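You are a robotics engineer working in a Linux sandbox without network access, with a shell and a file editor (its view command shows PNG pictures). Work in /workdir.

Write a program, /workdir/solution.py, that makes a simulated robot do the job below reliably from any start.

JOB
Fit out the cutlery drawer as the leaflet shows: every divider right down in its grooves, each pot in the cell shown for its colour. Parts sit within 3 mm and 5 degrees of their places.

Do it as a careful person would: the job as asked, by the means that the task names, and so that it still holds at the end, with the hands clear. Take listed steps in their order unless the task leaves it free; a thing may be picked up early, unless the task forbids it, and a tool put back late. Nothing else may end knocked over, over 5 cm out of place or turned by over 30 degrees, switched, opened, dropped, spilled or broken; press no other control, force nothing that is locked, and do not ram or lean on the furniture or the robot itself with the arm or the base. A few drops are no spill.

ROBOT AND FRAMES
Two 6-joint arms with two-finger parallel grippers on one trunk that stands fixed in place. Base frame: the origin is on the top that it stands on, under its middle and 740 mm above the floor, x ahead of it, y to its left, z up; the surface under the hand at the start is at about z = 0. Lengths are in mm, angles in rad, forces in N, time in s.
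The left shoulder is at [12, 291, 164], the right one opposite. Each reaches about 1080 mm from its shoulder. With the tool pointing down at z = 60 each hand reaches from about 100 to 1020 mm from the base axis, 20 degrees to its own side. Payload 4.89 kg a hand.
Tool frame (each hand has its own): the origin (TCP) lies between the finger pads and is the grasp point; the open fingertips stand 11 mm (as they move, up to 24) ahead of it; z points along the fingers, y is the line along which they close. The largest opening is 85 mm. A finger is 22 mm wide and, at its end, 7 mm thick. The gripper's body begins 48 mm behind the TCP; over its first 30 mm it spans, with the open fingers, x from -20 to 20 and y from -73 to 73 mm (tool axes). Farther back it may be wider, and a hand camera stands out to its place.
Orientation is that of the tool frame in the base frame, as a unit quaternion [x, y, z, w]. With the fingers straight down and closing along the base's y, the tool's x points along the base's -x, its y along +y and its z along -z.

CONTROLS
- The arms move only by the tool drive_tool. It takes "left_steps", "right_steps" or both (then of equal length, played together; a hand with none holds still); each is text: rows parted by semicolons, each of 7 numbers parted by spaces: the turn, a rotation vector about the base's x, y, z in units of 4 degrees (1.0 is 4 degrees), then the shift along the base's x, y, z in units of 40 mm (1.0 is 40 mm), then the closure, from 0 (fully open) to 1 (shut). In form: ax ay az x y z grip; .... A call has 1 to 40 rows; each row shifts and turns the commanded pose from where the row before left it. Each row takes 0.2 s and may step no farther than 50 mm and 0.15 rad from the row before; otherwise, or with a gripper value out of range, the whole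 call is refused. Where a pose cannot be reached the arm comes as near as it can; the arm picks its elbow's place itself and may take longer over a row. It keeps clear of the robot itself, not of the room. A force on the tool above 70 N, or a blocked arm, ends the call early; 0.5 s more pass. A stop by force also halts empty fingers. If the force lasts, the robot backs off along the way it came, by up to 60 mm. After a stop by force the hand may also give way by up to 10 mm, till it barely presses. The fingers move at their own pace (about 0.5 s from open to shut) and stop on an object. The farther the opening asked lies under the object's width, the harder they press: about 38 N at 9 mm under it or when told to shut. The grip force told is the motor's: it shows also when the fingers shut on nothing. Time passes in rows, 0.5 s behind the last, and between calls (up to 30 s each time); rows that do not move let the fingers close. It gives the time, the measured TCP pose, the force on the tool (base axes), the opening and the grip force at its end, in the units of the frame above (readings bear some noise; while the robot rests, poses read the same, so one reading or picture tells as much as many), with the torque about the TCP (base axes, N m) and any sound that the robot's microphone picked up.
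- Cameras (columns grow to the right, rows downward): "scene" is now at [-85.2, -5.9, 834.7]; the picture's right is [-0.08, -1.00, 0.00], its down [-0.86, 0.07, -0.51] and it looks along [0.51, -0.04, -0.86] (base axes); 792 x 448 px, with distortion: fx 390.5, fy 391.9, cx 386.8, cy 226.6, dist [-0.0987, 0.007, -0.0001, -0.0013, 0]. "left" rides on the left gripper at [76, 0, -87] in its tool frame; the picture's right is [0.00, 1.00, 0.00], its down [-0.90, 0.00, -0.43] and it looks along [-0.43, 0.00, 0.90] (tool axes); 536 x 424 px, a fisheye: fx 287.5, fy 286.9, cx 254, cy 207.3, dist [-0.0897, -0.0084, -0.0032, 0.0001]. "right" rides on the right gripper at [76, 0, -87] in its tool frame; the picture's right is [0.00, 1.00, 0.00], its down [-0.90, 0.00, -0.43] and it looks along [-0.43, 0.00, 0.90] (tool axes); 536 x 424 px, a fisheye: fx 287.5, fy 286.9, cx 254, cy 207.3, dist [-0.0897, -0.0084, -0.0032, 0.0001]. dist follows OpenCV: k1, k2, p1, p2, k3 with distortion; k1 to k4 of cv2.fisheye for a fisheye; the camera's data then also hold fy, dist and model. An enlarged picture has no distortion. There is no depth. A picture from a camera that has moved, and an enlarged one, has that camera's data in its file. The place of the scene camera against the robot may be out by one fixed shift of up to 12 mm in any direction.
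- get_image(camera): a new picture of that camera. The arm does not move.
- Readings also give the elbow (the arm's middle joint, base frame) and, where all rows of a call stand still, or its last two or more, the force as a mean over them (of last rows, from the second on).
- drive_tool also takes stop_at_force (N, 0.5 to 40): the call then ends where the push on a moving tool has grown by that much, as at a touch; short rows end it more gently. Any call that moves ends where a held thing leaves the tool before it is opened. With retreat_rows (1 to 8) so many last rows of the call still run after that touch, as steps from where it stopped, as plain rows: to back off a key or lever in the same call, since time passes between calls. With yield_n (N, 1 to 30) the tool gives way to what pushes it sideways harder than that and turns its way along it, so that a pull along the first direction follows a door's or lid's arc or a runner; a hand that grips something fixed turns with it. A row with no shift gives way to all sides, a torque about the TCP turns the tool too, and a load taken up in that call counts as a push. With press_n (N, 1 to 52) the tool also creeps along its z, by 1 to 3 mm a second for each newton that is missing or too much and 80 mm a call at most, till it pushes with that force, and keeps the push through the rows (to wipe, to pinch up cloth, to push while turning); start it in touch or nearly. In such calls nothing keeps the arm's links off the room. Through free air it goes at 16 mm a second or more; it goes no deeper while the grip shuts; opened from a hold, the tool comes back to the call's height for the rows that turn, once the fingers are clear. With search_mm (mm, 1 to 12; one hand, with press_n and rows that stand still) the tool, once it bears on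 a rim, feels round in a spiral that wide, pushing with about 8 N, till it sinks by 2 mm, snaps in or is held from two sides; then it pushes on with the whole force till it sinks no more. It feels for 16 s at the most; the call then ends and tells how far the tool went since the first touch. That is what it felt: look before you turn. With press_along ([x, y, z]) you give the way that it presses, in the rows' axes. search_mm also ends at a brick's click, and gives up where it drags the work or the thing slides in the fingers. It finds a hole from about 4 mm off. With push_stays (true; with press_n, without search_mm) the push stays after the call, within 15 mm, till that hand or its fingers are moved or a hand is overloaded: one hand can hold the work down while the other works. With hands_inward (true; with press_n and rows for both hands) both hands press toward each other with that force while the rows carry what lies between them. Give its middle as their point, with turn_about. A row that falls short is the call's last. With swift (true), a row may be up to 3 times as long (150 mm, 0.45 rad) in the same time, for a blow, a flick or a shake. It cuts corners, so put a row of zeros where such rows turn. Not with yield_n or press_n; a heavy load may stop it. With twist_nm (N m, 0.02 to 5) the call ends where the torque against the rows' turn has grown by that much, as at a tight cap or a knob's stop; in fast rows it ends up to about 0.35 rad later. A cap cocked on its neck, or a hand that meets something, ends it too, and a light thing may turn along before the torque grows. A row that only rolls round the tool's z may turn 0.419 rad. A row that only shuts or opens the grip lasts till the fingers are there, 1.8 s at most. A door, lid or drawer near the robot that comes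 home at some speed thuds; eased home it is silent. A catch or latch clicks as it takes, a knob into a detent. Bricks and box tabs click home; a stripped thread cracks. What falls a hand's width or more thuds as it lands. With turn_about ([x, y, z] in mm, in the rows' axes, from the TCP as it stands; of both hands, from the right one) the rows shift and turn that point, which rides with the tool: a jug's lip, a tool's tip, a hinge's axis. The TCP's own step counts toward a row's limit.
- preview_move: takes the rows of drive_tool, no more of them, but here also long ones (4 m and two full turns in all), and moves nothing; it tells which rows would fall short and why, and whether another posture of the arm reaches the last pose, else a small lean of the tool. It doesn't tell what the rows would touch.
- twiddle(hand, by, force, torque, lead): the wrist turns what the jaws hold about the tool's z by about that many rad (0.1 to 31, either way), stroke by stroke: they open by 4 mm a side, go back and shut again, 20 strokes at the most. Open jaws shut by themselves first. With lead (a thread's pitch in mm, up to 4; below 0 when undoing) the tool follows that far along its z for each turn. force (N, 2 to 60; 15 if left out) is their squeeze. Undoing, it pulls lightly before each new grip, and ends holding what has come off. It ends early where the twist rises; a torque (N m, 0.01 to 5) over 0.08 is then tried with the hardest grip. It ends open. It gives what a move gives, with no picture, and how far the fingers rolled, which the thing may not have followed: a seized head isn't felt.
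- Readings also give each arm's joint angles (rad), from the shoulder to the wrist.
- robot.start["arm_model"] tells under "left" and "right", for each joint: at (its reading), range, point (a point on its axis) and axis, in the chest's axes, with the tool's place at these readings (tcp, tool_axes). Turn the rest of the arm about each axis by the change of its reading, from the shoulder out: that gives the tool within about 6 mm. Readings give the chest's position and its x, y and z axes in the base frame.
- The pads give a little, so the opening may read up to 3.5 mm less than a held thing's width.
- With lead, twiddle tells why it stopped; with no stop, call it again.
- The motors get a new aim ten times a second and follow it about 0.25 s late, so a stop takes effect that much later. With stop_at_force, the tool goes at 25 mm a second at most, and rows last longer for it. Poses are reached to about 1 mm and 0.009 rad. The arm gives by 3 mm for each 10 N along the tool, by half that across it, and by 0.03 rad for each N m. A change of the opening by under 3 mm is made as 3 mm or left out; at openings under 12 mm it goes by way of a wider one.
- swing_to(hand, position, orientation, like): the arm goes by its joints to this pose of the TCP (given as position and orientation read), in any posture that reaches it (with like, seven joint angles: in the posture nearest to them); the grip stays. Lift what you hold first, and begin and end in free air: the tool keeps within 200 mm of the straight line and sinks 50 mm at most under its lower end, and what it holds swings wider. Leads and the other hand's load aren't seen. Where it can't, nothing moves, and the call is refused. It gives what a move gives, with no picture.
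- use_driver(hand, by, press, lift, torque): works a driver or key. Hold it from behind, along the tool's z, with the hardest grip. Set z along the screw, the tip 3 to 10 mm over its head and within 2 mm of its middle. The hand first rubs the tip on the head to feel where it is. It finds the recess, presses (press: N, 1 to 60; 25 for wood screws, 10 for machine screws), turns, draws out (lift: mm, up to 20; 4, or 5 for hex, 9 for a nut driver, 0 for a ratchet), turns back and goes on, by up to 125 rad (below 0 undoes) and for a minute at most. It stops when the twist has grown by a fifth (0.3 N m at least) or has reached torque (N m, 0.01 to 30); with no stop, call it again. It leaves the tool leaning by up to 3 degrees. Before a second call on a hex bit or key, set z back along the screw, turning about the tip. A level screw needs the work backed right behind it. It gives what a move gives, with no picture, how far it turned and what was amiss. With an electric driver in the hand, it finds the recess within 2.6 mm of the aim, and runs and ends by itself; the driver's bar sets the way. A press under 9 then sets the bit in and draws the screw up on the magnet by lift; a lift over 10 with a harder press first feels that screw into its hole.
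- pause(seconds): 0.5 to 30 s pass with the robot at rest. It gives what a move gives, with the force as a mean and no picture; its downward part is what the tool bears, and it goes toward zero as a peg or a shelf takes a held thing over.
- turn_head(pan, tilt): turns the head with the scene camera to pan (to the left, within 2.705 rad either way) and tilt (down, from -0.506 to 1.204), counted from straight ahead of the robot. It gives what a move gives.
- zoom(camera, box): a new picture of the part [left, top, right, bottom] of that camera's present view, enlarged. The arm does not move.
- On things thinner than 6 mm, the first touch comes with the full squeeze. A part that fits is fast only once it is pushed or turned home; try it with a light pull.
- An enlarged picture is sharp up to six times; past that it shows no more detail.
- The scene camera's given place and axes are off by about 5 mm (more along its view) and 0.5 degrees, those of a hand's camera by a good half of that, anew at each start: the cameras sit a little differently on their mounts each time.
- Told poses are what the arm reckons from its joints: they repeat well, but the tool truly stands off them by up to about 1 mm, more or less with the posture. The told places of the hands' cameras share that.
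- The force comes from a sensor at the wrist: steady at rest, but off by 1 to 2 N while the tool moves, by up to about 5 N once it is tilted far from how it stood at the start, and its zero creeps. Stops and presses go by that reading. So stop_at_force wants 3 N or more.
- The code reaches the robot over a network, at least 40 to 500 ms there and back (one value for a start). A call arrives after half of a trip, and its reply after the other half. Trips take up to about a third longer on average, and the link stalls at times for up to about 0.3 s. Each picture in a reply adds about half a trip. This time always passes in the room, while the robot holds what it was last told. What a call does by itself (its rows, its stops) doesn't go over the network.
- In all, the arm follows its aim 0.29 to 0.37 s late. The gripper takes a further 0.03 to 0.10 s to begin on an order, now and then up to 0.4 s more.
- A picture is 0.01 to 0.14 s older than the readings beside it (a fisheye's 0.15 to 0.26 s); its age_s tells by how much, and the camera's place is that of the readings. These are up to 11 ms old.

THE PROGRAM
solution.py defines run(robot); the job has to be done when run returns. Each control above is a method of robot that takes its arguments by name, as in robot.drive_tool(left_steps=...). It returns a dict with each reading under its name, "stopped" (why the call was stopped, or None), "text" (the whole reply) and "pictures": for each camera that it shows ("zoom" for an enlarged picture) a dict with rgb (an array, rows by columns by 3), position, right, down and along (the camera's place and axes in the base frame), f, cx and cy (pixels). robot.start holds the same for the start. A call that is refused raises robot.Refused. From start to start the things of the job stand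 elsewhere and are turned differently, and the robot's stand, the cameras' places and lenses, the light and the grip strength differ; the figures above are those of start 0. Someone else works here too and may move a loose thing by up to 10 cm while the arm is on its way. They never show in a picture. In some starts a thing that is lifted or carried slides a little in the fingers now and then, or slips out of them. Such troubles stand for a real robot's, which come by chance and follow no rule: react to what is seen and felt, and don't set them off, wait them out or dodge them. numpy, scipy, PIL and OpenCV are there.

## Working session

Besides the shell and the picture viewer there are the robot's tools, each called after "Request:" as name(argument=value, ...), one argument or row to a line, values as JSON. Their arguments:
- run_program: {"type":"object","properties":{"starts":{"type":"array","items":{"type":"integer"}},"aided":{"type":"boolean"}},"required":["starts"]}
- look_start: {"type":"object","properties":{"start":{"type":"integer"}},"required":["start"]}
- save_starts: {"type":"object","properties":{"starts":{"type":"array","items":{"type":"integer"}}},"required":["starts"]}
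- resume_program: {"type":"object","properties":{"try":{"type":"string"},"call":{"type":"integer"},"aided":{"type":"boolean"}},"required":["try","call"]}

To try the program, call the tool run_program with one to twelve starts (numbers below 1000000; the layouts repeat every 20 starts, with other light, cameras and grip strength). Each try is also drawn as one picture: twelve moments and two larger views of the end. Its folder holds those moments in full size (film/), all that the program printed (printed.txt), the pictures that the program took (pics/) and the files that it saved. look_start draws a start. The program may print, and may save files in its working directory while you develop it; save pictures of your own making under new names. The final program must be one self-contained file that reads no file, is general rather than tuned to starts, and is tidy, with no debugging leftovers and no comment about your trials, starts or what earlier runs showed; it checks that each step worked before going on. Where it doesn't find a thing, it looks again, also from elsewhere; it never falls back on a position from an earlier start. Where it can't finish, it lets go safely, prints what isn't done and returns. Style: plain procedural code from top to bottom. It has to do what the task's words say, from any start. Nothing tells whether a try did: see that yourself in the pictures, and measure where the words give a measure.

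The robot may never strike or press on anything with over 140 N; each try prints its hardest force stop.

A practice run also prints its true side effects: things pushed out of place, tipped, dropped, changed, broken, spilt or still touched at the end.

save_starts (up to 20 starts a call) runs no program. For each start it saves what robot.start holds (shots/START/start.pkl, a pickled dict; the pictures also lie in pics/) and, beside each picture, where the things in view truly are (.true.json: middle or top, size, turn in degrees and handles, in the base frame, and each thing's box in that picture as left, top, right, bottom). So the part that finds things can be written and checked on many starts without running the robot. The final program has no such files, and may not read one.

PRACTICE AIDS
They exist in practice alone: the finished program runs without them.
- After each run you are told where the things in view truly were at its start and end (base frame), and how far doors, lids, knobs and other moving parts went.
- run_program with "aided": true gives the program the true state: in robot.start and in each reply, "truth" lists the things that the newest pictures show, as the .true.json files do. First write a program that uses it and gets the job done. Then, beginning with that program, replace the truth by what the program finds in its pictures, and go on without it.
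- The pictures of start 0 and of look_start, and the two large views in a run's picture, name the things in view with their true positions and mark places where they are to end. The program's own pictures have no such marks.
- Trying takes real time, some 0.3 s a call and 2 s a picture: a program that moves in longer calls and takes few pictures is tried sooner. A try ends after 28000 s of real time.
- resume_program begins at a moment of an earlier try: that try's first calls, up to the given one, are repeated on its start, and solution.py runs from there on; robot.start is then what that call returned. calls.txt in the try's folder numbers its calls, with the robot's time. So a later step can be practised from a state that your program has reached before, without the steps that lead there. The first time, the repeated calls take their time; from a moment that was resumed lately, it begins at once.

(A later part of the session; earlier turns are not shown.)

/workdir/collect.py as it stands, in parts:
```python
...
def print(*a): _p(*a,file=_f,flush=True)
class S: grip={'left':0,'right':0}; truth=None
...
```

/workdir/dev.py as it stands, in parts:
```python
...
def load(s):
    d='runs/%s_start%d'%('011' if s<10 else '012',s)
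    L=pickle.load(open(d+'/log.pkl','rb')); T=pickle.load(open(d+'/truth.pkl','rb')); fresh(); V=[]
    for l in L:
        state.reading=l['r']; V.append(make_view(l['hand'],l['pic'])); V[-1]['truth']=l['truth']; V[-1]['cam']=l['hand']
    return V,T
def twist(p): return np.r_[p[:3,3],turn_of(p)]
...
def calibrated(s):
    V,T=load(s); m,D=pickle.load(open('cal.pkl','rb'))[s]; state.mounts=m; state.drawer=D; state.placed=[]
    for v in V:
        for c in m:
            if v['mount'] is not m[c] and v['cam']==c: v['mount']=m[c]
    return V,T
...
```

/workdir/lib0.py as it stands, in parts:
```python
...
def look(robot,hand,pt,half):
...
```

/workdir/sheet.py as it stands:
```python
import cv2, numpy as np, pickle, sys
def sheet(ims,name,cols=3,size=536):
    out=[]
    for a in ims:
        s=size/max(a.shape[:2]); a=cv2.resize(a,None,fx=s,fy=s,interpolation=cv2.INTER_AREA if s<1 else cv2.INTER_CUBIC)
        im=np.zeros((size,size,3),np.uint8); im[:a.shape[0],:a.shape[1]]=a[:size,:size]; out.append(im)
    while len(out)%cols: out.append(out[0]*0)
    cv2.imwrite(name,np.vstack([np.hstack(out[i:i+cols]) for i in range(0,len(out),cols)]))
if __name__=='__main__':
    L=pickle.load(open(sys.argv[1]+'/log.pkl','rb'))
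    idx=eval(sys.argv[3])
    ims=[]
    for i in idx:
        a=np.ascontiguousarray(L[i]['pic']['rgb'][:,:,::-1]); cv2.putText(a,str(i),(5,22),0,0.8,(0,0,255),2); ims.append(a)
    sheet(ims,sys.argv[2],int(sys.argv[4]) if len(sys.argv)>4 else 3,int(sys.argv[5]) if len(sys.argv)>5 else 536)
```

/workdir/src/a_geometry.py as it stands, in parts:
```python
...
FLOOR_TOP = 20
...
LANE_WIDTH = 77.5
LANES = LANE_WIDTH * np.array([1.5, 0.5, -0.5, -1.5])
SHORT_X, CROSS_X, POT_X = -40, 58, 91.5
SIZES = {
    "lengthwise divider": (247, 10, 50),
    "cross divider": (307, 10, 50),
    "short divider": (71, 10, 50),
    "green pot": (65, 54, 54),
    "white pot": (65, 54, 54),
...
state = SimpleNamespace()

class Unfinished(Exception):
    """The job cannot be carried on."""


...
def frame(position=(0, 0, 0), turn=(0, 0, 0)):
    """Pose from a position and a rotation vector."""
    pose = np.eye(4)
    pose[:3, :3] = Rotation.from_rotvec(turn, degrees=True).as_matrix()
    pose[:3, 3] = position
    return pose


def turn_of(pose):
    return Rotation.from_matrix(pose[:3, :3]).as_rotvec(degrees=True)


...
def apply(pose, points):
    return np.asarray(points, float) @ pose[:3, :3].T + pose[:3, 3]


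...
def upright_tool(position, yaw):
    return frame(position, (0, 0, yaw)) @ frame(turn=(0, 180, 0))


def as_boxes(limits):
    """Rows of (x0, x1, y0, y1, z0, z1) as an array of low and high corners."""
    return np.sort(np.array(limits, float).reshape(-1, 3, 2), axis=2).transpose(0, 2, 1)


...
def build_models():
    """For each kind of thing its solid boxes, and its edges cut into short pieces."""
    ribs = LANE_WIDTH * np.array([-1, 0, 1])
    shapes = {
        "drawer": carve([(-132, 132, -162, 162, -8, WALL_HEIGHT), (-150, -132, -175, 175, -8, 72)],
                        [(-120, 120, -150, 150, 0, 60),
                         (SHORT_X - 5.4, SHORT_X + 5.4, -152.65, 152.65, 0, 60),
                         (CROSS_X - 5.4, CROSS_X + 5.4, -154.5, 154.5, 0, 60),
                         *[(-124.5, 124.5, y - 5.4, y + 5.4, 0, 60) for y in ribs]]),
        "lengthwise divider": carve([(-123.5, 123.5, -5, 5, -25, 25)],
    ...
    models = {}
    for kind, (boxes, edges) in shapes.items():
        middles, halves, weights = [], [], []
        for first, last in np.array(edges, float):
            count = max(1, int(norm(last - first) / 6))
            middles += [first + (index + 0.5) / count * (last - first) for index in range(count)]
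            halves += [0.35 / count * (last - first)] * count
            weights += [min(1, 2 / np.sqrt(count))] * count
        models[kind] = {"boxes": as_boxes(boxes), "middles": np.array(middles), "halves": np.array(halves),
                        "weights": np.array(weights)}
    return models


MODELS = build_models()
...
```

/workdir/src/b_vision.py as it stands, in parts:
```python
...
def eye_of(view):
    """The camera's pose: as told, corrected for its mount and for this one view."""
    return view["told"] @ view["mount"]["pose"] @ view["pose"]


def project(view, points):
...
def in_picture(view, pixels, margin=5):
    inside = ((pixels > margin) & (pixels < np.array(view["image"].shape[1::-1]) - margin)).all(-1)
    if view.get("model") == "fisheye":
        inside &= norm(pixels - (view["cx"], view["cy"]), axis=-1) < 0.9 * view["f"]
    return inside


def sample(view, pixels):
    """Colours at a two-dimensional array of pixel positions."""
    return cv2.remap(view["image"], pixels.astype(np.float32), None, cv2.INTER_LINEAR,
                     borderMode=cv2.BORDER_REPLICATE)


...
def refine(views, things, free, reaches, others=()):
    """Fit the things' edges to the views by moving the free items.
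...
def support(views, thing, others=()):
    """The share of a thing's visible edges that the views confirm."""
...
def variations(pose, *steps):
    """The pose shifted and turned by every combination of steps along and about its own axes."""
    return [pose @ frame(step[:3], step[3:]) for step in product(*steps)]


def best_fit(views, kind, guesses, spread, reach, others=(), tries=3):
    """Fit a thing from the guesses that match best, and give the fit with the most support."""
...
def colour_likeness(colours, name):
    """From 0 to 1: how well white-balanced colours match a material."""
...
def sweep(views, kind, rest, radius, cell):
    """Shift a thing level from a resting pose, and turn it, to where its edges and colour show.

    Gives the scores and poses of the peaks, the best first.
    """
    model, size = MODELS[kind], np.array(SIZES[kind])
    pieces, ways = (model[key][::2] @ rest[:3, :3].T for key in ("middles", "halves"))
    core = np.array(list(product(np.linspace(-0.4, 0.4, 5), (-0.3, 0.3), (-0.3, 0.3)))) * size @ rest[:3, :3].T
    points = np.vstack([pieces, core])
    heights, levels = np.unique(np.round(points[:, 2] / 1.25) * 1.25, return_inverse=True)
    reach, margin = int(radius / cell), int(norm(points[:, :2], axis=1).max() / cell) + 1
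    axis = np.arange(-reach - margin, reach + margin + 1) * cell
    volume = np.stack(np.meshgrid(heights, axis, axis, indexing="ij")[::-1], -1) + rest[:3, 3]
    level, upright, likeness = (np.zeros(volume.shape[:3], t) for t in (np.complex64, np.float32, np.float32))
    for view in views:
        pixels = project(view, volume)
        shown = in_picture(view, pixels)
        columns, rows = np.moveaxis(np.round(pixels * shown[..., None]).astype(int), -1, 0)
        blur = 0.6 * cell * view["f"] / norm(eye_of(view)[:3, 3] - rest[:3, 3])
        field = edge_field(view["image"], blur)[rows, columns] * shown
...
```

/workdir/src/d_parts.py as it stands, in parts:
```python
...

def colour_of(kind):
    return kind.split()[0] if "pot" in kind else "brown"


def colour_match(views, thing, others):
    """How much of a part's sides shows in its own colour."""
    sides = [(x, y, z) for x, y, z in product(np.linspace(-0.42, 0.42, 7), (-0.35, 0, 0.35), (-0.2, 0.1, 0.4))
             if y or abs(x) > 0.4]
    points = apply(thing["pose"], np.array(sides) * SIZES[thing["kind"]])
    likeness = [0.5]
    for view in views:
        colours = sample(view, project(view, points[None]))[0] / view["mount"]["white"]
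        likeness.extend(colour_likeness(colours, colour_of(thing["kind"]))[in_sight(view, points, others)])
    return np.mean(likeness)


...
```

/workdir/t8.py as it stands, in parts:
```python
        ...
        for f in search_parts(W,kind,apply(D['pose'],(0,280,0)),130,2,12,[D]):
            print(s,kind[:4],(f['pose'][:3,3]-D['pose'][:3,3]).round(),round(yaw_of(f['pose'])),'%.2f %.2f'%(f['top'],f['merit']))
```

View /workdir/v/a.png

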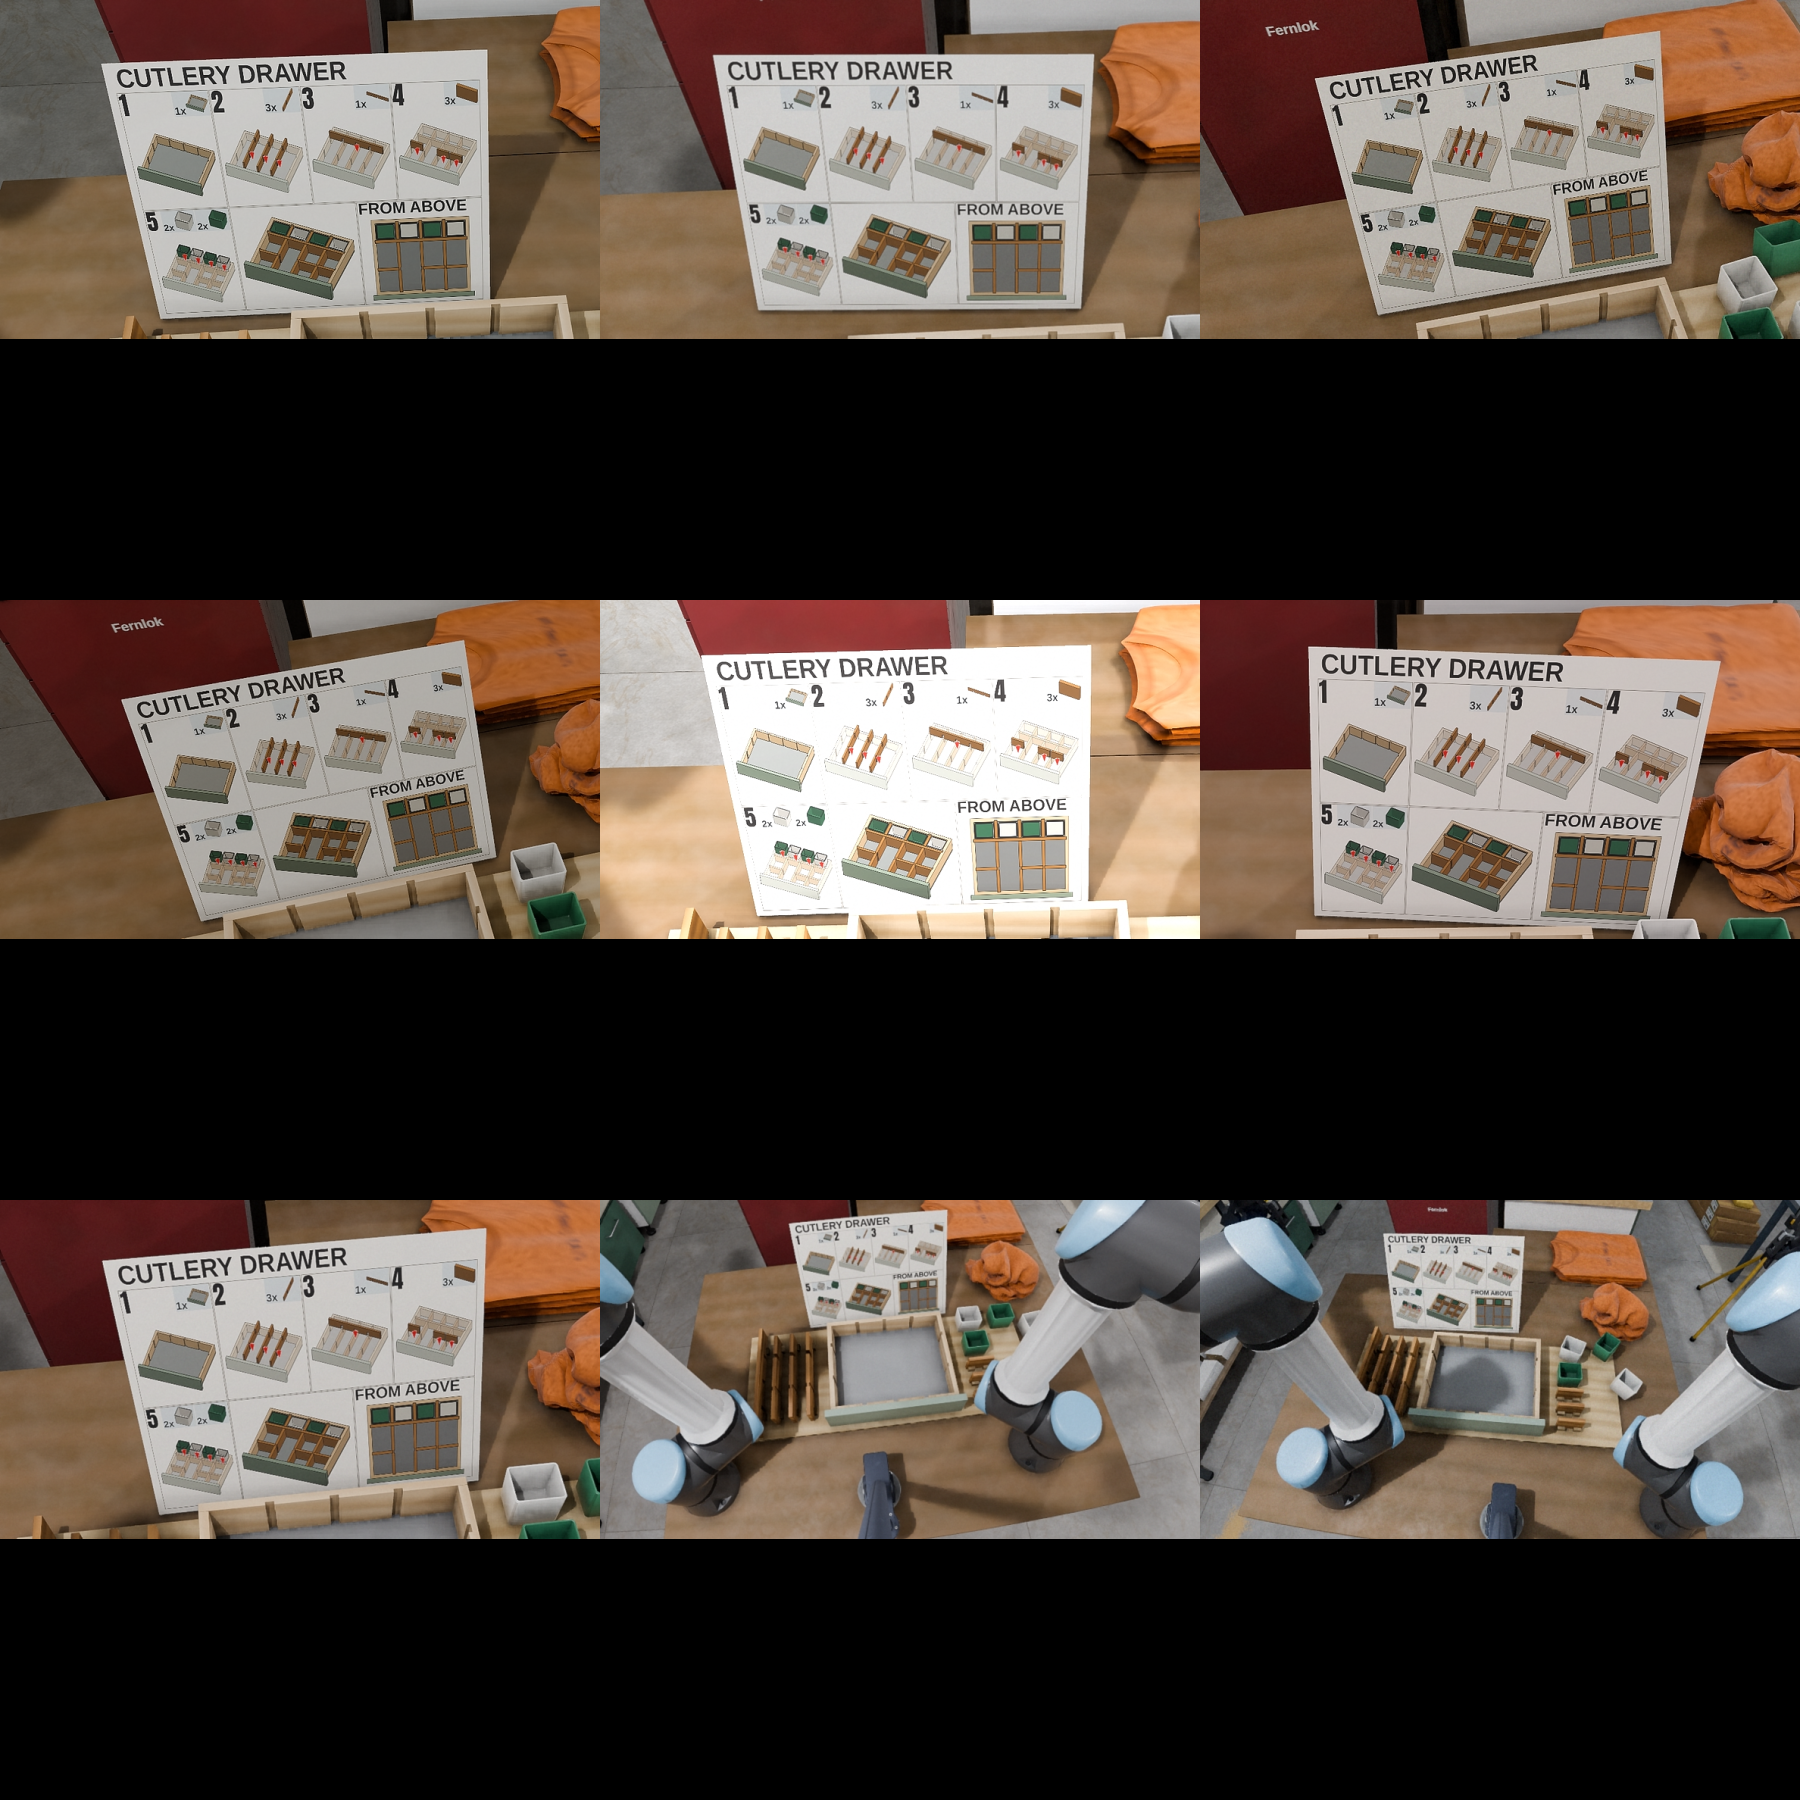

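```bash
cd /workdir && python - <<'EOF'
s=open('src/a_geometry.py').read()
s=s.replace('''        models[kind] = {"boxes": as_boxes(boxes), "middles": np.array(middles), "halves": np.array(halves),
                        "weights": np.array(weights)}
''','''        core = np.array(list(product(np.linspace(-0.4, 0.4, 5), (-0.3, 0.3), (-0.3, 0.3))))
        models[kind] = {"boxes": as_boxes(boxes), "middles": np.array(middles), "halves": np.array(halves),
                        "weights": np.array(weights), "core": core * SIZES.get(kind, (150, 300, 0)),
                        "colour": "brown" if "divider" in kind else "green" if "green" in kind else "white"}
''').replace('''    """For each kind of thing its solid boxes, and its edges cut into short pieces."""''','''    """For each kind of thing its solid boxes, its edges cut into short pieces, and where its colour shows."""''')
s=s.replace('''class Unfinished(Exception):
    """The job cannot be carried on."""
''','''class Mishap(Exception):
    """A step went wrong, but another attempt may put it right."""


class Unfinished(Exception):
    """The job cannot be carried on."""
''')
open('src/a_geometry.py','w').write(s)
s=open('src/b_vision.py').read()
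s=s.replace('''    model, size = MODELS[kind], np.array(SIZES[kind])
    pieces, ways = (model[key][::2] @ rest[:3, :3].T for key in ("middles", "halves"))
    core = np.array(list(product(np.linspace(-0.4, 0.4, 5), (-0.3, 0.3), (-0.3, 0.3)))) * size @ rest[:3, :3].T
''','''    model = MODELS[kind]
    pieces, ways = (model[key][::2] @ rest[:3, :3].T for key in ("middles", "halves"))
    core = model["core"] @ rest[:3, :3].T
''').replace('colour_of(kind)','model["colour"]')
open('src/b_vision.py','w').write(s)
s=open('src/d_parts.py').read()
a=s.index('def colour_of'); b=s.index('def colour_match'); s=s[:a]+s[b:]
s=s.replace('colour_of(thing["kind"])','MODELS[thing["kind"]]["colour"]')
open('src/d_parts.py','w').write(s)
EOF
cat > src/c_find.py <<'EOF'


# ---------------------------------------------------------------- the drawer, the cameras and the leaflet

def fixtures():
    """The drawer and the parts that sit in it."""
    return [state.drawer] + [{"kind": kind, "pose": state.drawer["pose"] @ place} for kind, place in state.placed]


def level_pose(pose):
    return frame((*pose[:2, 3], FLOOR_TOP), (0, 0, turn_of(pose)[2]))


def find_drawer():
    """Find the drawer roughly with the scene camera."""
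    pan, tilt = state.head
    for turn, nod in ((0, 0), (0.15, -0.1), (-0.15, -0.1)):
        if turn:
            state.reading = state.robot.turn_head(pan=pan + turn, tilt=tilt + nod)
        rest = frame((380, 0, FLOOR_TOP), (0, 0, -90))
        for _, pose in sweep([look("scene")], "drawer", rest, 240, 4)[:2]:
            view, shifts = zoom_on(apply(pose, MODELS["drawer"]["middles"])), range(-24, 25, 4)
            guesses = variations(pose, shifts, shifts, [0], [0], [0], (-2, 0, 2))
            fit = best_fit([view], "drawer", guesses, (10, 10, 10, 0.5, 0.5, 3), 4)
            if fit["support"] > 0.6:
                state.drawer = {"kind": "drawer", "pose": level_pose(fit["pose"])}
                return
    raise Unfinished("the drawer was not found")


def align_view(view, doubt):
    """Correct one view's pose so that the drawer shows where it is known to be; give the support."""
    (drawer, *parts), eye = fixtures(), eye_of(view)
    shifts = np.linspace(-doubt, doubt, 2 * int(doubt / 3) + 1)
    guesses = variations(drawer["pose"], shifts, shifts, shifts[1::3], [0], [0], [0])
    seen = best_fit([view], "drawer", guesses, (6, 6, 6, 0.5, 0.5, 1.5), 3, parts)
    view["pose"] = view["pose"] @ inv(eye) @ drawer["pose"] @ inv(seen["pose"]) @ eye
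    return seen["support"]


def floor_colour(view):
    """The colour of the empty drawer's grey floor, scaled to a mean of one."""
    points = apply(state.drawer["pose"], list(product(range(-60, 91, 10), range(-110, 111, 10), [0])))
    colour = np.percentile(sample(view, project(view, points[None]))[0], 25, axis=0)
    return colour / colour.mean()


def calibrate_hand(hand):
    """Find from views of the drawer where it stands, and how the hand's camera sits on its mount."""
    drawer, mount = state.drawer, state.mounts[hand]
    for shift in (0, 20, -20):
        stations = ((0, 40, 240, 100), (20, 0, 180, 0), (0, -40, 220, -100))
        views = [look_from(hand, drawer["pose"] @ upright_tool((x + shift, y, z + shift), yaw))
                 for x, y, z, yaw in stations]
        views = [view for view in views if align_view(view, 27) > 0.6]
        if len(views) == len(stations):
            free = [(drawer, drawer["pose"], (15, 15, 0.3, 0.05, 0.05, 1.5)), (mount, np.eye(4), (3, 3, 5, 0.4, 0.4, 0.4))]
            free += [(view, np.eye(4), (0.4, 0.4, 0.4, 0.05, 0.05, 0.05)) for view in views]
            refine(views, [drawer], free, (1.5, 3, 2, 1.2, 1.2))
            mount["white"] = np.mean([floor_colour(view) for view in views], axis=0)
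            if min(support([view], drawer) for view in views) > 0.6:
                return
        park(hand)
        find_drawer()
        drawer = state.drawer
    raise Unfinished(f"the {hand} camera could not make out the drawer")


def calibrate_scene():
    view = zoom_on(apply(state.drawer["pose"], MODELS["drawer"]["middles"]))
    align_view(view, 27)
    view["mount"].update(white=floor_colour(view), pose=view["mount"]["pose"] @ view["pose"])


def find_plan(view):
    """Find the leaflet's plan of the drawer, on a sheet that leans back behind the drawer.

    Gives how well it matches, and the place on that sheet of each point of the drawn drawer.
    """
    def sheet(pixels):
        left, up = 450 - pixels[..., 0], 330 - pixels[..., 1]
        return apply(state.drawer["pose"], np.stack([210 + 0.35 * up, left, 0.94 * up], -1))

    pixels = project(view, sheet(np.stack(np.meshgrid(np.arange(900.0), np.arange(420.0)), -1)))
    wooden = colour_likeness(sample(view, pixels) / view["mount"]["white"], "brown") * in_picture(view, pixels)
    y, x = np.meshgrid(np.arange(180, -181, -3), np.arange(135, -121, -3))
    lines = (abs(y) > 150) | (x > 120) | (abs(x - CROSS_X) < 5) | (abs(abs(y % LANE_WIDTH) - LANE_WIDTH / 2) > 33.7)
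    drawing = cv2.GaussianBlur((lines & (abs(y) < 163) & (x < 133)).astype(np.float32), (0, 0), 1)
    matches = []
    for turn, wide, high in product(range(-12, 13, 2), np.geomspace(0.75, 1.15, 12), (0.9, 1, 1.1)):
        warp = np.diag([wide, wide * high]) @ cv2.getRotationMatrix2D((450, 210), turn, 1)
        scores = cv2.matchTemplate(cv2.warpAffine(wooden.astype(np.float32), warp, (1000, 500)), drawing, cv2.TM_CCOEFF_NORMED)
        _, score, _, corner = cv2.minMaxLoc(scores)
        matches.append((score, corner, warp))
    score, corner, warp = max(matches, key=lambda match: match[0])
    drawn = np.stack([corner[0] + (180 - y) / 3, corner[1] + (135 - x) / 3, np.ones(x.shape)], -1)
    return score, x, y, sheet(drawn @ cv2.invertAffineTransform(warp).T)


def read_leaflet():
    """The leaflet's steps in their order: for each, the kinds of its parts and their places in the drawer."""
    around = apply(state.drawer["pose"], list(product((200, 330), (-420, 420), (0, 270))))
    for _ in range(3):
        view = zoom_on(around)
        score, x, y, points = find_plan(view)
        view = zoom_on(points.reshape(-1, 3), 25)
        colours = sample(view, project(view, points)) / view["mount"]["white"]
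        green, white, brown = (colour_likeness(colours, name) for name in ("green", "white", "brown"))
        pots, shorts = [], []
        for lane in LANES:
            middle = abs(y - lane) < 18
            pots.append((green - white)[middle & (abs(x - POT_X) < 12)].mean())
            shorts.append(np.where(middle & (abs(x - SHORT_X) < 20), brown, 0).sum(1).max() / middle[0].sum())
        note("plan", score, np.round(pots, 2), np.round(shorts, 2))
        if score > 0.5 and min(map(abs, pots)) > 0.3 and min(abs(share - 0.45) for share in shorts) > 0.15:
            return [[("lengthwise divider", frame((0, y, 25))) for y in (-LANE_WIDTH, 0, LANE_WIDTH)],
                    [("cross divider", frame((CROSS_X, 0, 25), (0, 0, 90)))],
                    [("short divider", frame((SHORT_X, y, 25), (0, 0, 90))) for y, share in zip(LANES, shorts) if share > 0.45],
                    [("green pot" if tint > 0 else "white pot", frame((POT_X, y, 27), (0, 0, 90))) for y, tint in zip(LANES, pots)]]
        state.head = state.head[0], state.head[1] - 0.08
        state.reading = state.robot.turn_head(pan=state.head[0], tilt=state.head[1])
    raise Unfinished("the leaflet's plan could not be read")
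EOF
cat > t9.py <<'EOF'
from dev import *
import dev
dev.note=print
for s in eval(sys.argv[1]):
    V,T=calibrated(s); D=state.drawer; t0=time.time()
    m=dict(V[0],mount=dict(pose=np.eye(4),white=np.ones(3,np.float32)))
    F=sweep([m],'drawer',frame((380,0,20),(0,0,-90)),240,4)
    print(s,'%.2f %.2f'%(F[0][0],F[1][0]),twist(inv(D['pose'])@F[0][1]).round(),round(time.time()-t0,1),end=' '); t0=time.time()
    dev.zoom_on=lambda *a:V[2]
    try: S=read_leaflet()
    except Exception as e: print(repr(e))
print(time.time()-t0)
import pickle
r=pickle.load(open('runs/011_start0/log.pkl','rb'))[0]['r']; print([k for k in r if 'left' not in k and 'right' not in k])
EOF
(python t9.py "range(10)" > o1.txt & python t9.py "range(10,20)" > o2.txt; wait); cat o1.txt o2.txt
```

```text
0 0.32 0.19 [-7.  3.  0. -0.  0.  0.] 2.0 plan 1.0 [0. 0. 0. 0.] [0.66 0.87 0.62 0.61]
AttributeError("'types.SimpleNamespace' object has no attribute 'head'")
1 0.32 0.16 [-11.  11.   0.  -0.   0.  -0.] 1.7 plan 1.0 [0. 0. 0. 0.] [0.89 0.89 0.91 0.9 ]
AttributeError("'types.SimpleNamespace' object has no attribute 'head'")
2 0.31 0.19 [-7.  3.  0.  0.  0. -0.] 1.9 plan 1.0 [0. 0. 0. 0.] [0.85 0.76 0.76 0.87]
AttributeError("'types.SimpleNamespace' object has no attribute 'head'")
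3 0.33 0.18 [ 3.  3.  0. -0. -0. -0.] 2.3 plan 1.0 [0. 0. 0. 0.] [0.85 0.85 0.87 0.48]
AttributeError("'types.SimpleNamespace' object has no attribute 'head'")
4 0.33 0.16 [-3. -8.  0.  0.  0.  0.] 2.3 plan 1.0 [0. 0. 0. 0.] [0.77 0.93 0.75 0.73]
AttributeError("'types.SimpleNamespace' object has no attribute 'head'")
5 0.31 0.14 [ 9. 14.  0.  0.  0. -0.] 2.1 plan 1.0 [0. 0. 0. 0.] [1. 1. 1. 1.]
AttributeError("'types.SimpleNamespace' object has no attribute 'head'")
6 0.35 0.15 [ 9.  6. -0. -0.  0. -0.] 1.8 plan 1.0 [0.98 0.98 0.98 0.07] [0.8  0.81 0.02 0.02]
AttributeError("'types.SimpleNamespace' object has no attribute 'head'")
7 0.32 0.16 [ 2.  7. -0. -0.  0.  0.] 1.9 plan 1.0 [0. 0. 0. 0.] [0.86 0.84 0.87 0.84]
AttributeError("'types.SimpleNamespace' object has no attribute 'head'")
8 0.30 0.14 [ 5. 11.  0. -0.  0. -0.] 1.7 plan 1.0 [ 0. -0.  0.  0.] [0.83 0.84 0.81 0.8 ]
AttributeError("'types.SimpleNamespace' object has no attribute 'head'")
9 0.31 0.17 [  1. -11.   0.  -0.   0.   0.] 1.7 plan 1.0 [ 0.    0.   -0.37  0.  ] [0.58 0.58 0.89 0.77]
AttributeError("'types.SimpleNamespace' object has no attribute 'head'")
3.678379774093628
['stopped', 'text', 'time', 'chest position', 'chest axes', 'head pan, tilt', 'truth']
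10 0.18 0.10 [ 0.  5. -0. -0.  0.  0.] 1.9 plan 1.0 [0. 0. 0. 0.] [0.8  0.85 0.85 0.88]
AttributeError("'types.SimpleNamespace' object has no attribute 'head'")
11 0.32 0.16 [ 1. -1.  0. -0.  0. -0.] 1.8 plan 1.0 [0. 0. 0. 0.] [1.   0.92 0.99 0.87]
AttributeError("'types.SimpleNamespace' object has no attribute 'head'")
12 0.26 0.14 [ 0.  1. -0. -0.  0.  0.] 1.8 plan 1.0 [-0.16 -0.15 -0.56 -0.96] [0.6  0.63 0.28 0.54]
AttributeError("'types.SimpleNamespace' object has no attribute 'head'")
13 0.33 0.17 [ 5.  7. -0.  0.  0.  0.] 2.3 plan 1.0 [-0.17  0.    0.    0.  ] [0.75 0.85 0.79 0.86]
AttributeError("'types.SimpleNamespace' object has no attribute 'head'")
14 0.29 0.15 [ 3. -9.  0. -0.  0. -1.] 1.9 plan 1.0 [0. 0. 0. 0.] [0.88 0.89 0.86 0.88]
AttributeError("'types.SimpleNamespace' object has no attribute 'head'")
15 0.29 0.17 [-13.  -2.  -0.   0.   0.   0.] 2.4 plan 1.0 [ 0.   -0.21 -0.    0.  ] [0.48 0.47 0.67 0.83]
AttributeError("'types.SimpleNamespace' object has no attribute 'head'")
16 0.37 0.18 [ 1. -7.  0. -0.  0.  0.] 1.8 plan 1.0 [0. 0. 0. 0.] [0.91 0.91 0.9  0.93]
AttributeError("'types.SimpleNamespace' object has no attribute 'head'")
17 0.34 0.16 [-4.  9.  0. -0.  0. -0.] 1.8 plan 1.0 [-0.23  0.    0.    0.  ] [0.02 0.02 0.02 0.02]
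AttributeError("'types.SimpleNamespace' object has no attribute 'head'")
18 0.33 0.18 [11. 10. -0. -0.  0.  0.] 1.7 plan 1.0 [ 0.    0.   -0.03 -0.74] [0.9  0.84 0.76 0.02]
AttributeError("'types.SimpleNamespace' object has no attribute 'head'")
19 0.32 0.15 [-14.   9.   0.  -0.   0.  -0.] 1.8 plan 1.0 [-0.98 -0.05  0.   -0.08] [0.57 0.85 0.63 0.6 ]
AttributeError("'types.SimpleNamespace' object has no attribute 'head'")
3.610424757003784
['stopped', 'text', 'time', 'chest position', 'chest axes', 'head pan, tilt', 'truth']
```

```bash
cd /workdir && python - <<'EOF'
s=open('src/c_find.py').read()
s=s.replace('''    matches = []
    for turn''','''    grain = 0.2 * (np.indices((500, 1000)).sum(0) % 2).astype(np.float32)  # keeps blank areas from matching
    matches = []
    for turn''').replace('''        scores = cv2.matchTemplate(cv2.warpAffine(wooden.astype(np.float32), warp, (1000, 500)), drawing, cv2.TM_CCOEFF_NORMED)
        _, score, _, corner = cv2.minMaxLoc(scores)
''','''        upright = cv2.warpAffine(wooden.astype(np.float32), warp, grain.shape[::-1]) + grain
        _, score, _, corner = cv2.minMaxLoc(cv2.matchTemplate(upright, drawing, cv2.TM_CCOEFF_NORMED))
''')
open('src/c_find.py','w').write(s)
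EOF
cat > t9.py <<'EOF'
from dev import *
import dev
dev.note=lambda *a:print(*a,end=' '); ims=[]
for s in eval(sys.argv[1]):
    V,T=calibrated(s); D=state.drawer; t0=time.time()
    def z(p,m=0):
        if m: ims.append(sample(V[2],project(V[2],p.reshape(86,121,3)))[:,:,::-1].astype(np.uint8))
        return V[2]
    dev.zoom_on=z
    try: S=read_leaflet(); print([k[0] for k,p in S[3]],[p[1,3] for k,p in S[2]])
    except Exception as e: print('FAIL')
pickle.dump(ims,open('ims%d.pkl'%s,'wb'))
EOF
(python t9.py "range(10)" > o1.txt & python t9.py "range(10,20)" > o2.txt; wait); cat o1.txt o2.txt | sed 's/np.float64//g'; python -c "
from dev import *
ims=pickle.load(open('ims9.pkl','rb'))+pickle.load(open('ims19.pkl','rb'))
cv2.imwrite('v/a.png',cv2.resize(np.vstack([np.hstack(ims[i:i+5]) for i in range(0,20,5)]),None,fx=2,fy=2))"
```

```text
plan 0.7759493589401245 [ 0.98 -0.98  0.98 -0.98] [0.95 0.02 0.94 0.95] ['g', 'w', 'g', 'w'] [(116.25), (-38.75), (-116.25)]
plan 0.7595108151435852 [ 0.98 -0.98  0.98 -0.98] [0.98 0.03 0.97 0.96] ['g', 'w', 'g', 'w'] [(116.25), (-38.75), (-116.25)]
plan 0.7724815607070923 [ 0.98 -0.98  0.98 -0.98] [0.93 0.02 0.93 0.93] ['g', 'w', 'g', 'w'] [(116.25), (-38.75), (-116.25)]
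plan 0.7441921830177307 [ 0.98 -0.98  0.98 -0.98] [0.94 0.02 0.94 0.94] ['g', 'w', 'g', 'w'] [(116.25), (-38.75), (-116.25)]
plan 0.7588527798652649 [ 0.98 -0.87  0.98 -0.83] [0.94 0.02 0.94 0.94] ['g', 'w', 'g', 'w'] [(116.25), (-38.75), (-116.25)]
plan 0.7068032622337341 [ 0.98 -0.98  0.98 -0.98] [0.93 0.07 0.93 0.93] ['g', 'w', 'g', 'w'] [(116.25), (-38.75), (-116.25)]
plan 0.7207161784172058 [ 0.98 -0.98  0.98 -0.98] [0.96 0.06 0.96 0.96] ['g', 'w', 'g', 'w'] [(116.25), (-38.75), (-116.25)]
plan 0.7132038474082947 [ 0.98 -0.98  0.98 -0.98] [0.93 0.12 0.94 0.94] ['g', 'w', 'g', 'w'] [(116.25), (-38.75), (-116.25)]
plan 0.7567982077598572 [ 0.98 -0.98  0.98 -0.98] [0.93 0.02 0.95 0.95] ['g', 'w', 'g', 'w'] [(116.25), (-38.75), (-116.25)]
plan 0.7527550458908081 [ 0.98 -0.98  0.98 -0.98] [0.95 0.02 0.95 0.95] ['g', 'w', 'g', 'w'] [(116.25), (-38.75), (-116.25)]
plan 0.7568843960762024 [ 0.98 -0.9   0.98 -0.88] [0.95 0.02 0.96 0.96] ['g', 'w', 'g', 'w'] [(116.25), (-38.75), (-116.25)]
plan 0.7648890614509583 [ 0.98 -0.84  0.98 -0.8 ] [0.97 0.03 0.97 0.97] ['g', 'w', 'g', 'w'] [(116.25), (-38.75), (-116.25)]
plan 0.6696656346321106 [ 0.98 -0.98  0.98 -0.98] [0.92 0.02 0.93 0.92] ['g', 'w', 'g', 'w'] [(116.25), (-38.75), (-116.25)]
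plan 0.7475746273994446 [ 0.98 -0.98  0.98 -0.98] [0.96 0.02 0.95 0.95] ['g', 'w', 'g', 'w'] [(116.25), (-38.75), (-116.25)]
plan 0.7213939428329468 [ 0.98 -0.98  0.98 -0.98] [0.98 0.07 0.98 0.99] ['g', 'w', 'g', 'w'] [(116.25), (-38.75), (-116.25)]
plan 0.709510326385498 [ 0.98 -0.98  0.98 -0.98] [0.94 0.02 0.95 0.94] ['g', 'w', 'g', 'w'] [(116.25), (-38.75), (-116.25)]
plan 0.7553615570068359 [ 0.98 -0.74  0.98 -0.75] [1.   0.08 1.   1.  ] ['g', 'w', 'g', 'w'] [(116.25), (-38.75), (-116.25)]
plan 0.7422173619270325 [ 0.98 -0.98  0.98 -0.98] [0.92 0.02 0.92 0.92] ['g', 'w', 'g', 'w'] [(116.25), (-38.75), (-116.25)]
plan 0.7504536509513855 [ 0.98 -0.98  0.98 -0.98] [0.94 0.02 0.93 0.94] ['g', 'w', 'g', 'w'] [(116.25), (-38.75), (-116.25)]
plan 0.7345588207244873 [ 0.98 -0.98  0.98 -0.98] [0.94 0.02 0.94 0.93] ['g', 'w', 'g', 'w'] [(116.25), (-38.75), (-116.25)]
```

View /workdir/v/a.png

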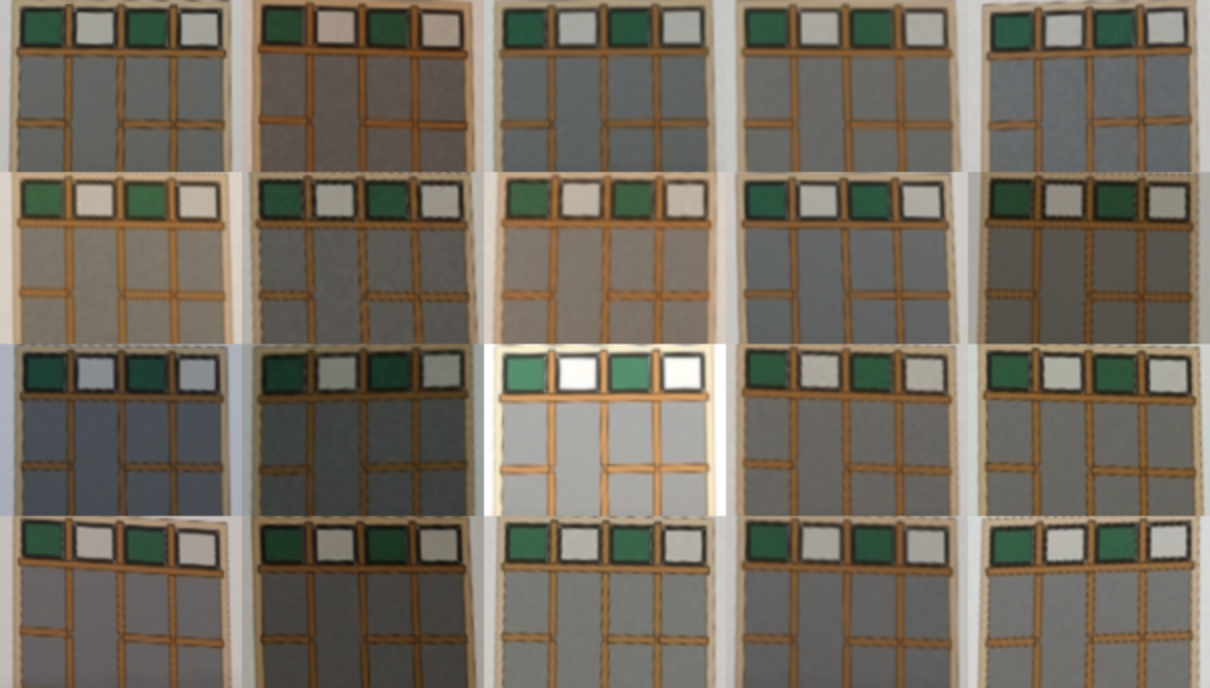

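```bash
cd /workdir && python -c "
from dev import *
V,T=load(0)
for v in V[:3]: print(v['along'],v['position'],v['f'],v['cx'],v['cy'],v['rgb'].shape)
r=pickle.load(open('runs/011_start0/log.pkl','rb'))[0]['r']; print(r['head pan, tilt'])
L=pickle.load(open('runs/010_start2/log.pkl','rb'))
for l in L[:7]: print(l['tag'],l['box'],l['pic']['along'],l['pic']['f'],l['pic']['cx'],l['pic']['rgb'].shape)
"; grep -h "down\|wiggle" runs/010_start2/out.txt | head -12 | cut -c1-220
```

```text
[ 0.51 -0.04 -0.86] [-85.2  -5.9 834.7] 390.5 386.8 226.6 (448, 792, 3)
[ 0.51 -0.04 -0.86] [-85.2  -5.9 834.7] 1134.4 417.4 208.1 (447, 792, 3)
[ 0.51 -0.04 -0.86] [-85.2  -5.9 834.7] 1054.5 609.5 533.9 (447, 792, 3)
[-0.079, 1.04]
scene None [ 0.49 -0.02 -0.87] 380.3 386.8 (448, 792, 3)
leaflet [168, 25, 412, 185] [ 0.49 -0.02 -0.87] 982.9 663.6 (447, 792, 3)
pots [403, 125, 551, 243] [ 0.49 -0.02 -0.87] 1407.6 53.2 (447, 792, 3)
potsA None [ 0.43 -0.   -0.9 ] 287.5 254.0 (424, 536, 3)
potsAz [100, 30, 400, 270] [ 0.43 -0.   -0.9 ] 347.4 278.5 (536, 536, 3)
potsBz [100, 30, 400, 270] [-0.   -0.43 -0.9 ] 347.4 278.5 (536, 536, 3)
above long None [ 0.43 -0.   -0.9 ] 287.5 254.0 (424, 536, 3)
down       l 48.5 [375.6, 7.3, 74.1] [ 0.    0.   -0.11] F [0.0, -0.6, 0.0] [0.09, -0.03, 0.04] w 10.1 41.6 stopped in row 14 (left hand): the force on the tool changed by as much as was asked; the commanded pose now l 
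down       l 73.9 [375.2, 85.0, 74.1] [ 0.   -0.11  0.  ] F [-0.4, -0.2, 2.0] [0.06, 0.12, 0.0] w 10.1 42.2 stopped in row 14 (left hand): the force on the tool changed by as much as was asked; the commanded pose now l 
down       l 96.3 [375.9, 162.4, 74.2] [ 0.11 -0.34  0.  ] F [0.6, -0.3, -0.7] [0.03, 0.06, 0.0] w 10.1 41.9 stopped in row 14 (left hand): the force on the tool changed by as much as was asked; the commanded pose now l 
down       l 131.3 [433.4, 59.7, 74.2] [  0.   0. -90.] F [0.1, 0.3, 0.3] [-0.15, -0.01, 0.02] w 10.1 42.0 stopped in row 14 (left hand): the force on the tool changed by as much as was asked; the commanded pose now l 
down       r 164.9 [335.3, 201.1, 73.2] [  0.13  -0.13 -90.  ] F [-0.5, -0.1, 0.6] [0.0, -0.03, 0.02] w 10.1 41.8 stopped in row 14 (right hand): the force on the tool changed by as much as was asked; the commanded pose 
down       r 187.5 [335.3, 46.5, 74.7] [  0.13  -0.13 -90.  ] F [0.4, 0.3, 0.4] [-0.02, 0.06, 0.01] w 10.1 41.9 stopped in row 14 (right hand): the force on the tool changed by as much as was asked; the commanded pose no
down       r 208.9 [335.0, -31.3, 74.2] [  0.   0. -90.] F [0.1, 0.1, 1.3] [-0.03, -0.02, 0.02] w 10.1 41.9 stopped in row 14 (right hand): the force on the tool changed by as much as was asked; the commanded pose now  
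down       r 235.6 [466.5, 201.2, 95.6] [  0.25   0.13 -89.68] F [-0.3, -0.3, 0.9] [0.04, -0.04, -0.01] w 54.2 20.0 stopped in row 11 (right hand): the force on the tool changed by as much as was asked; the commanded pos
down       r 264.7 [466.9, 123.8, 95.8] [ -0.38   0.13 -90.16] F [0.0, -0.5, 1.5] [0.06, 0.0, 0.0] w 54.2 20.3 stopped in row 11 (right hand): the force on the tool changed by as much as was asked; the commanded pose now
down       r 290.9 [466.4, 46.6, 95.9] [ -0.13  -0.25 -90.16] F [-0.1, -0.1, 1.5] [0.03, -0.04, 0.0] w 53.9 20.8 stopped in row 11 (right hand): the force on the tool changed by as much as was asked; the commanded pose n
down       r 315.1 [466.9, -31.2, 120.0] [ -0.25   0.   -90.32] F [0.1, -0.1, 0.1] [0.01, 0.01, 0.0] w 54.2 20.4 stopped in row 6 (right hand): the force on the tool changed by as much as was asked; the commanded pose no
wiggle     r 317.4 [466.5, -31.6, 119.7] [ -0.25   0.13 -90.16] F [-0.7, -0.9, 3.1] [0.05, 0.06, 0.03] w 54.2 20.5  
```

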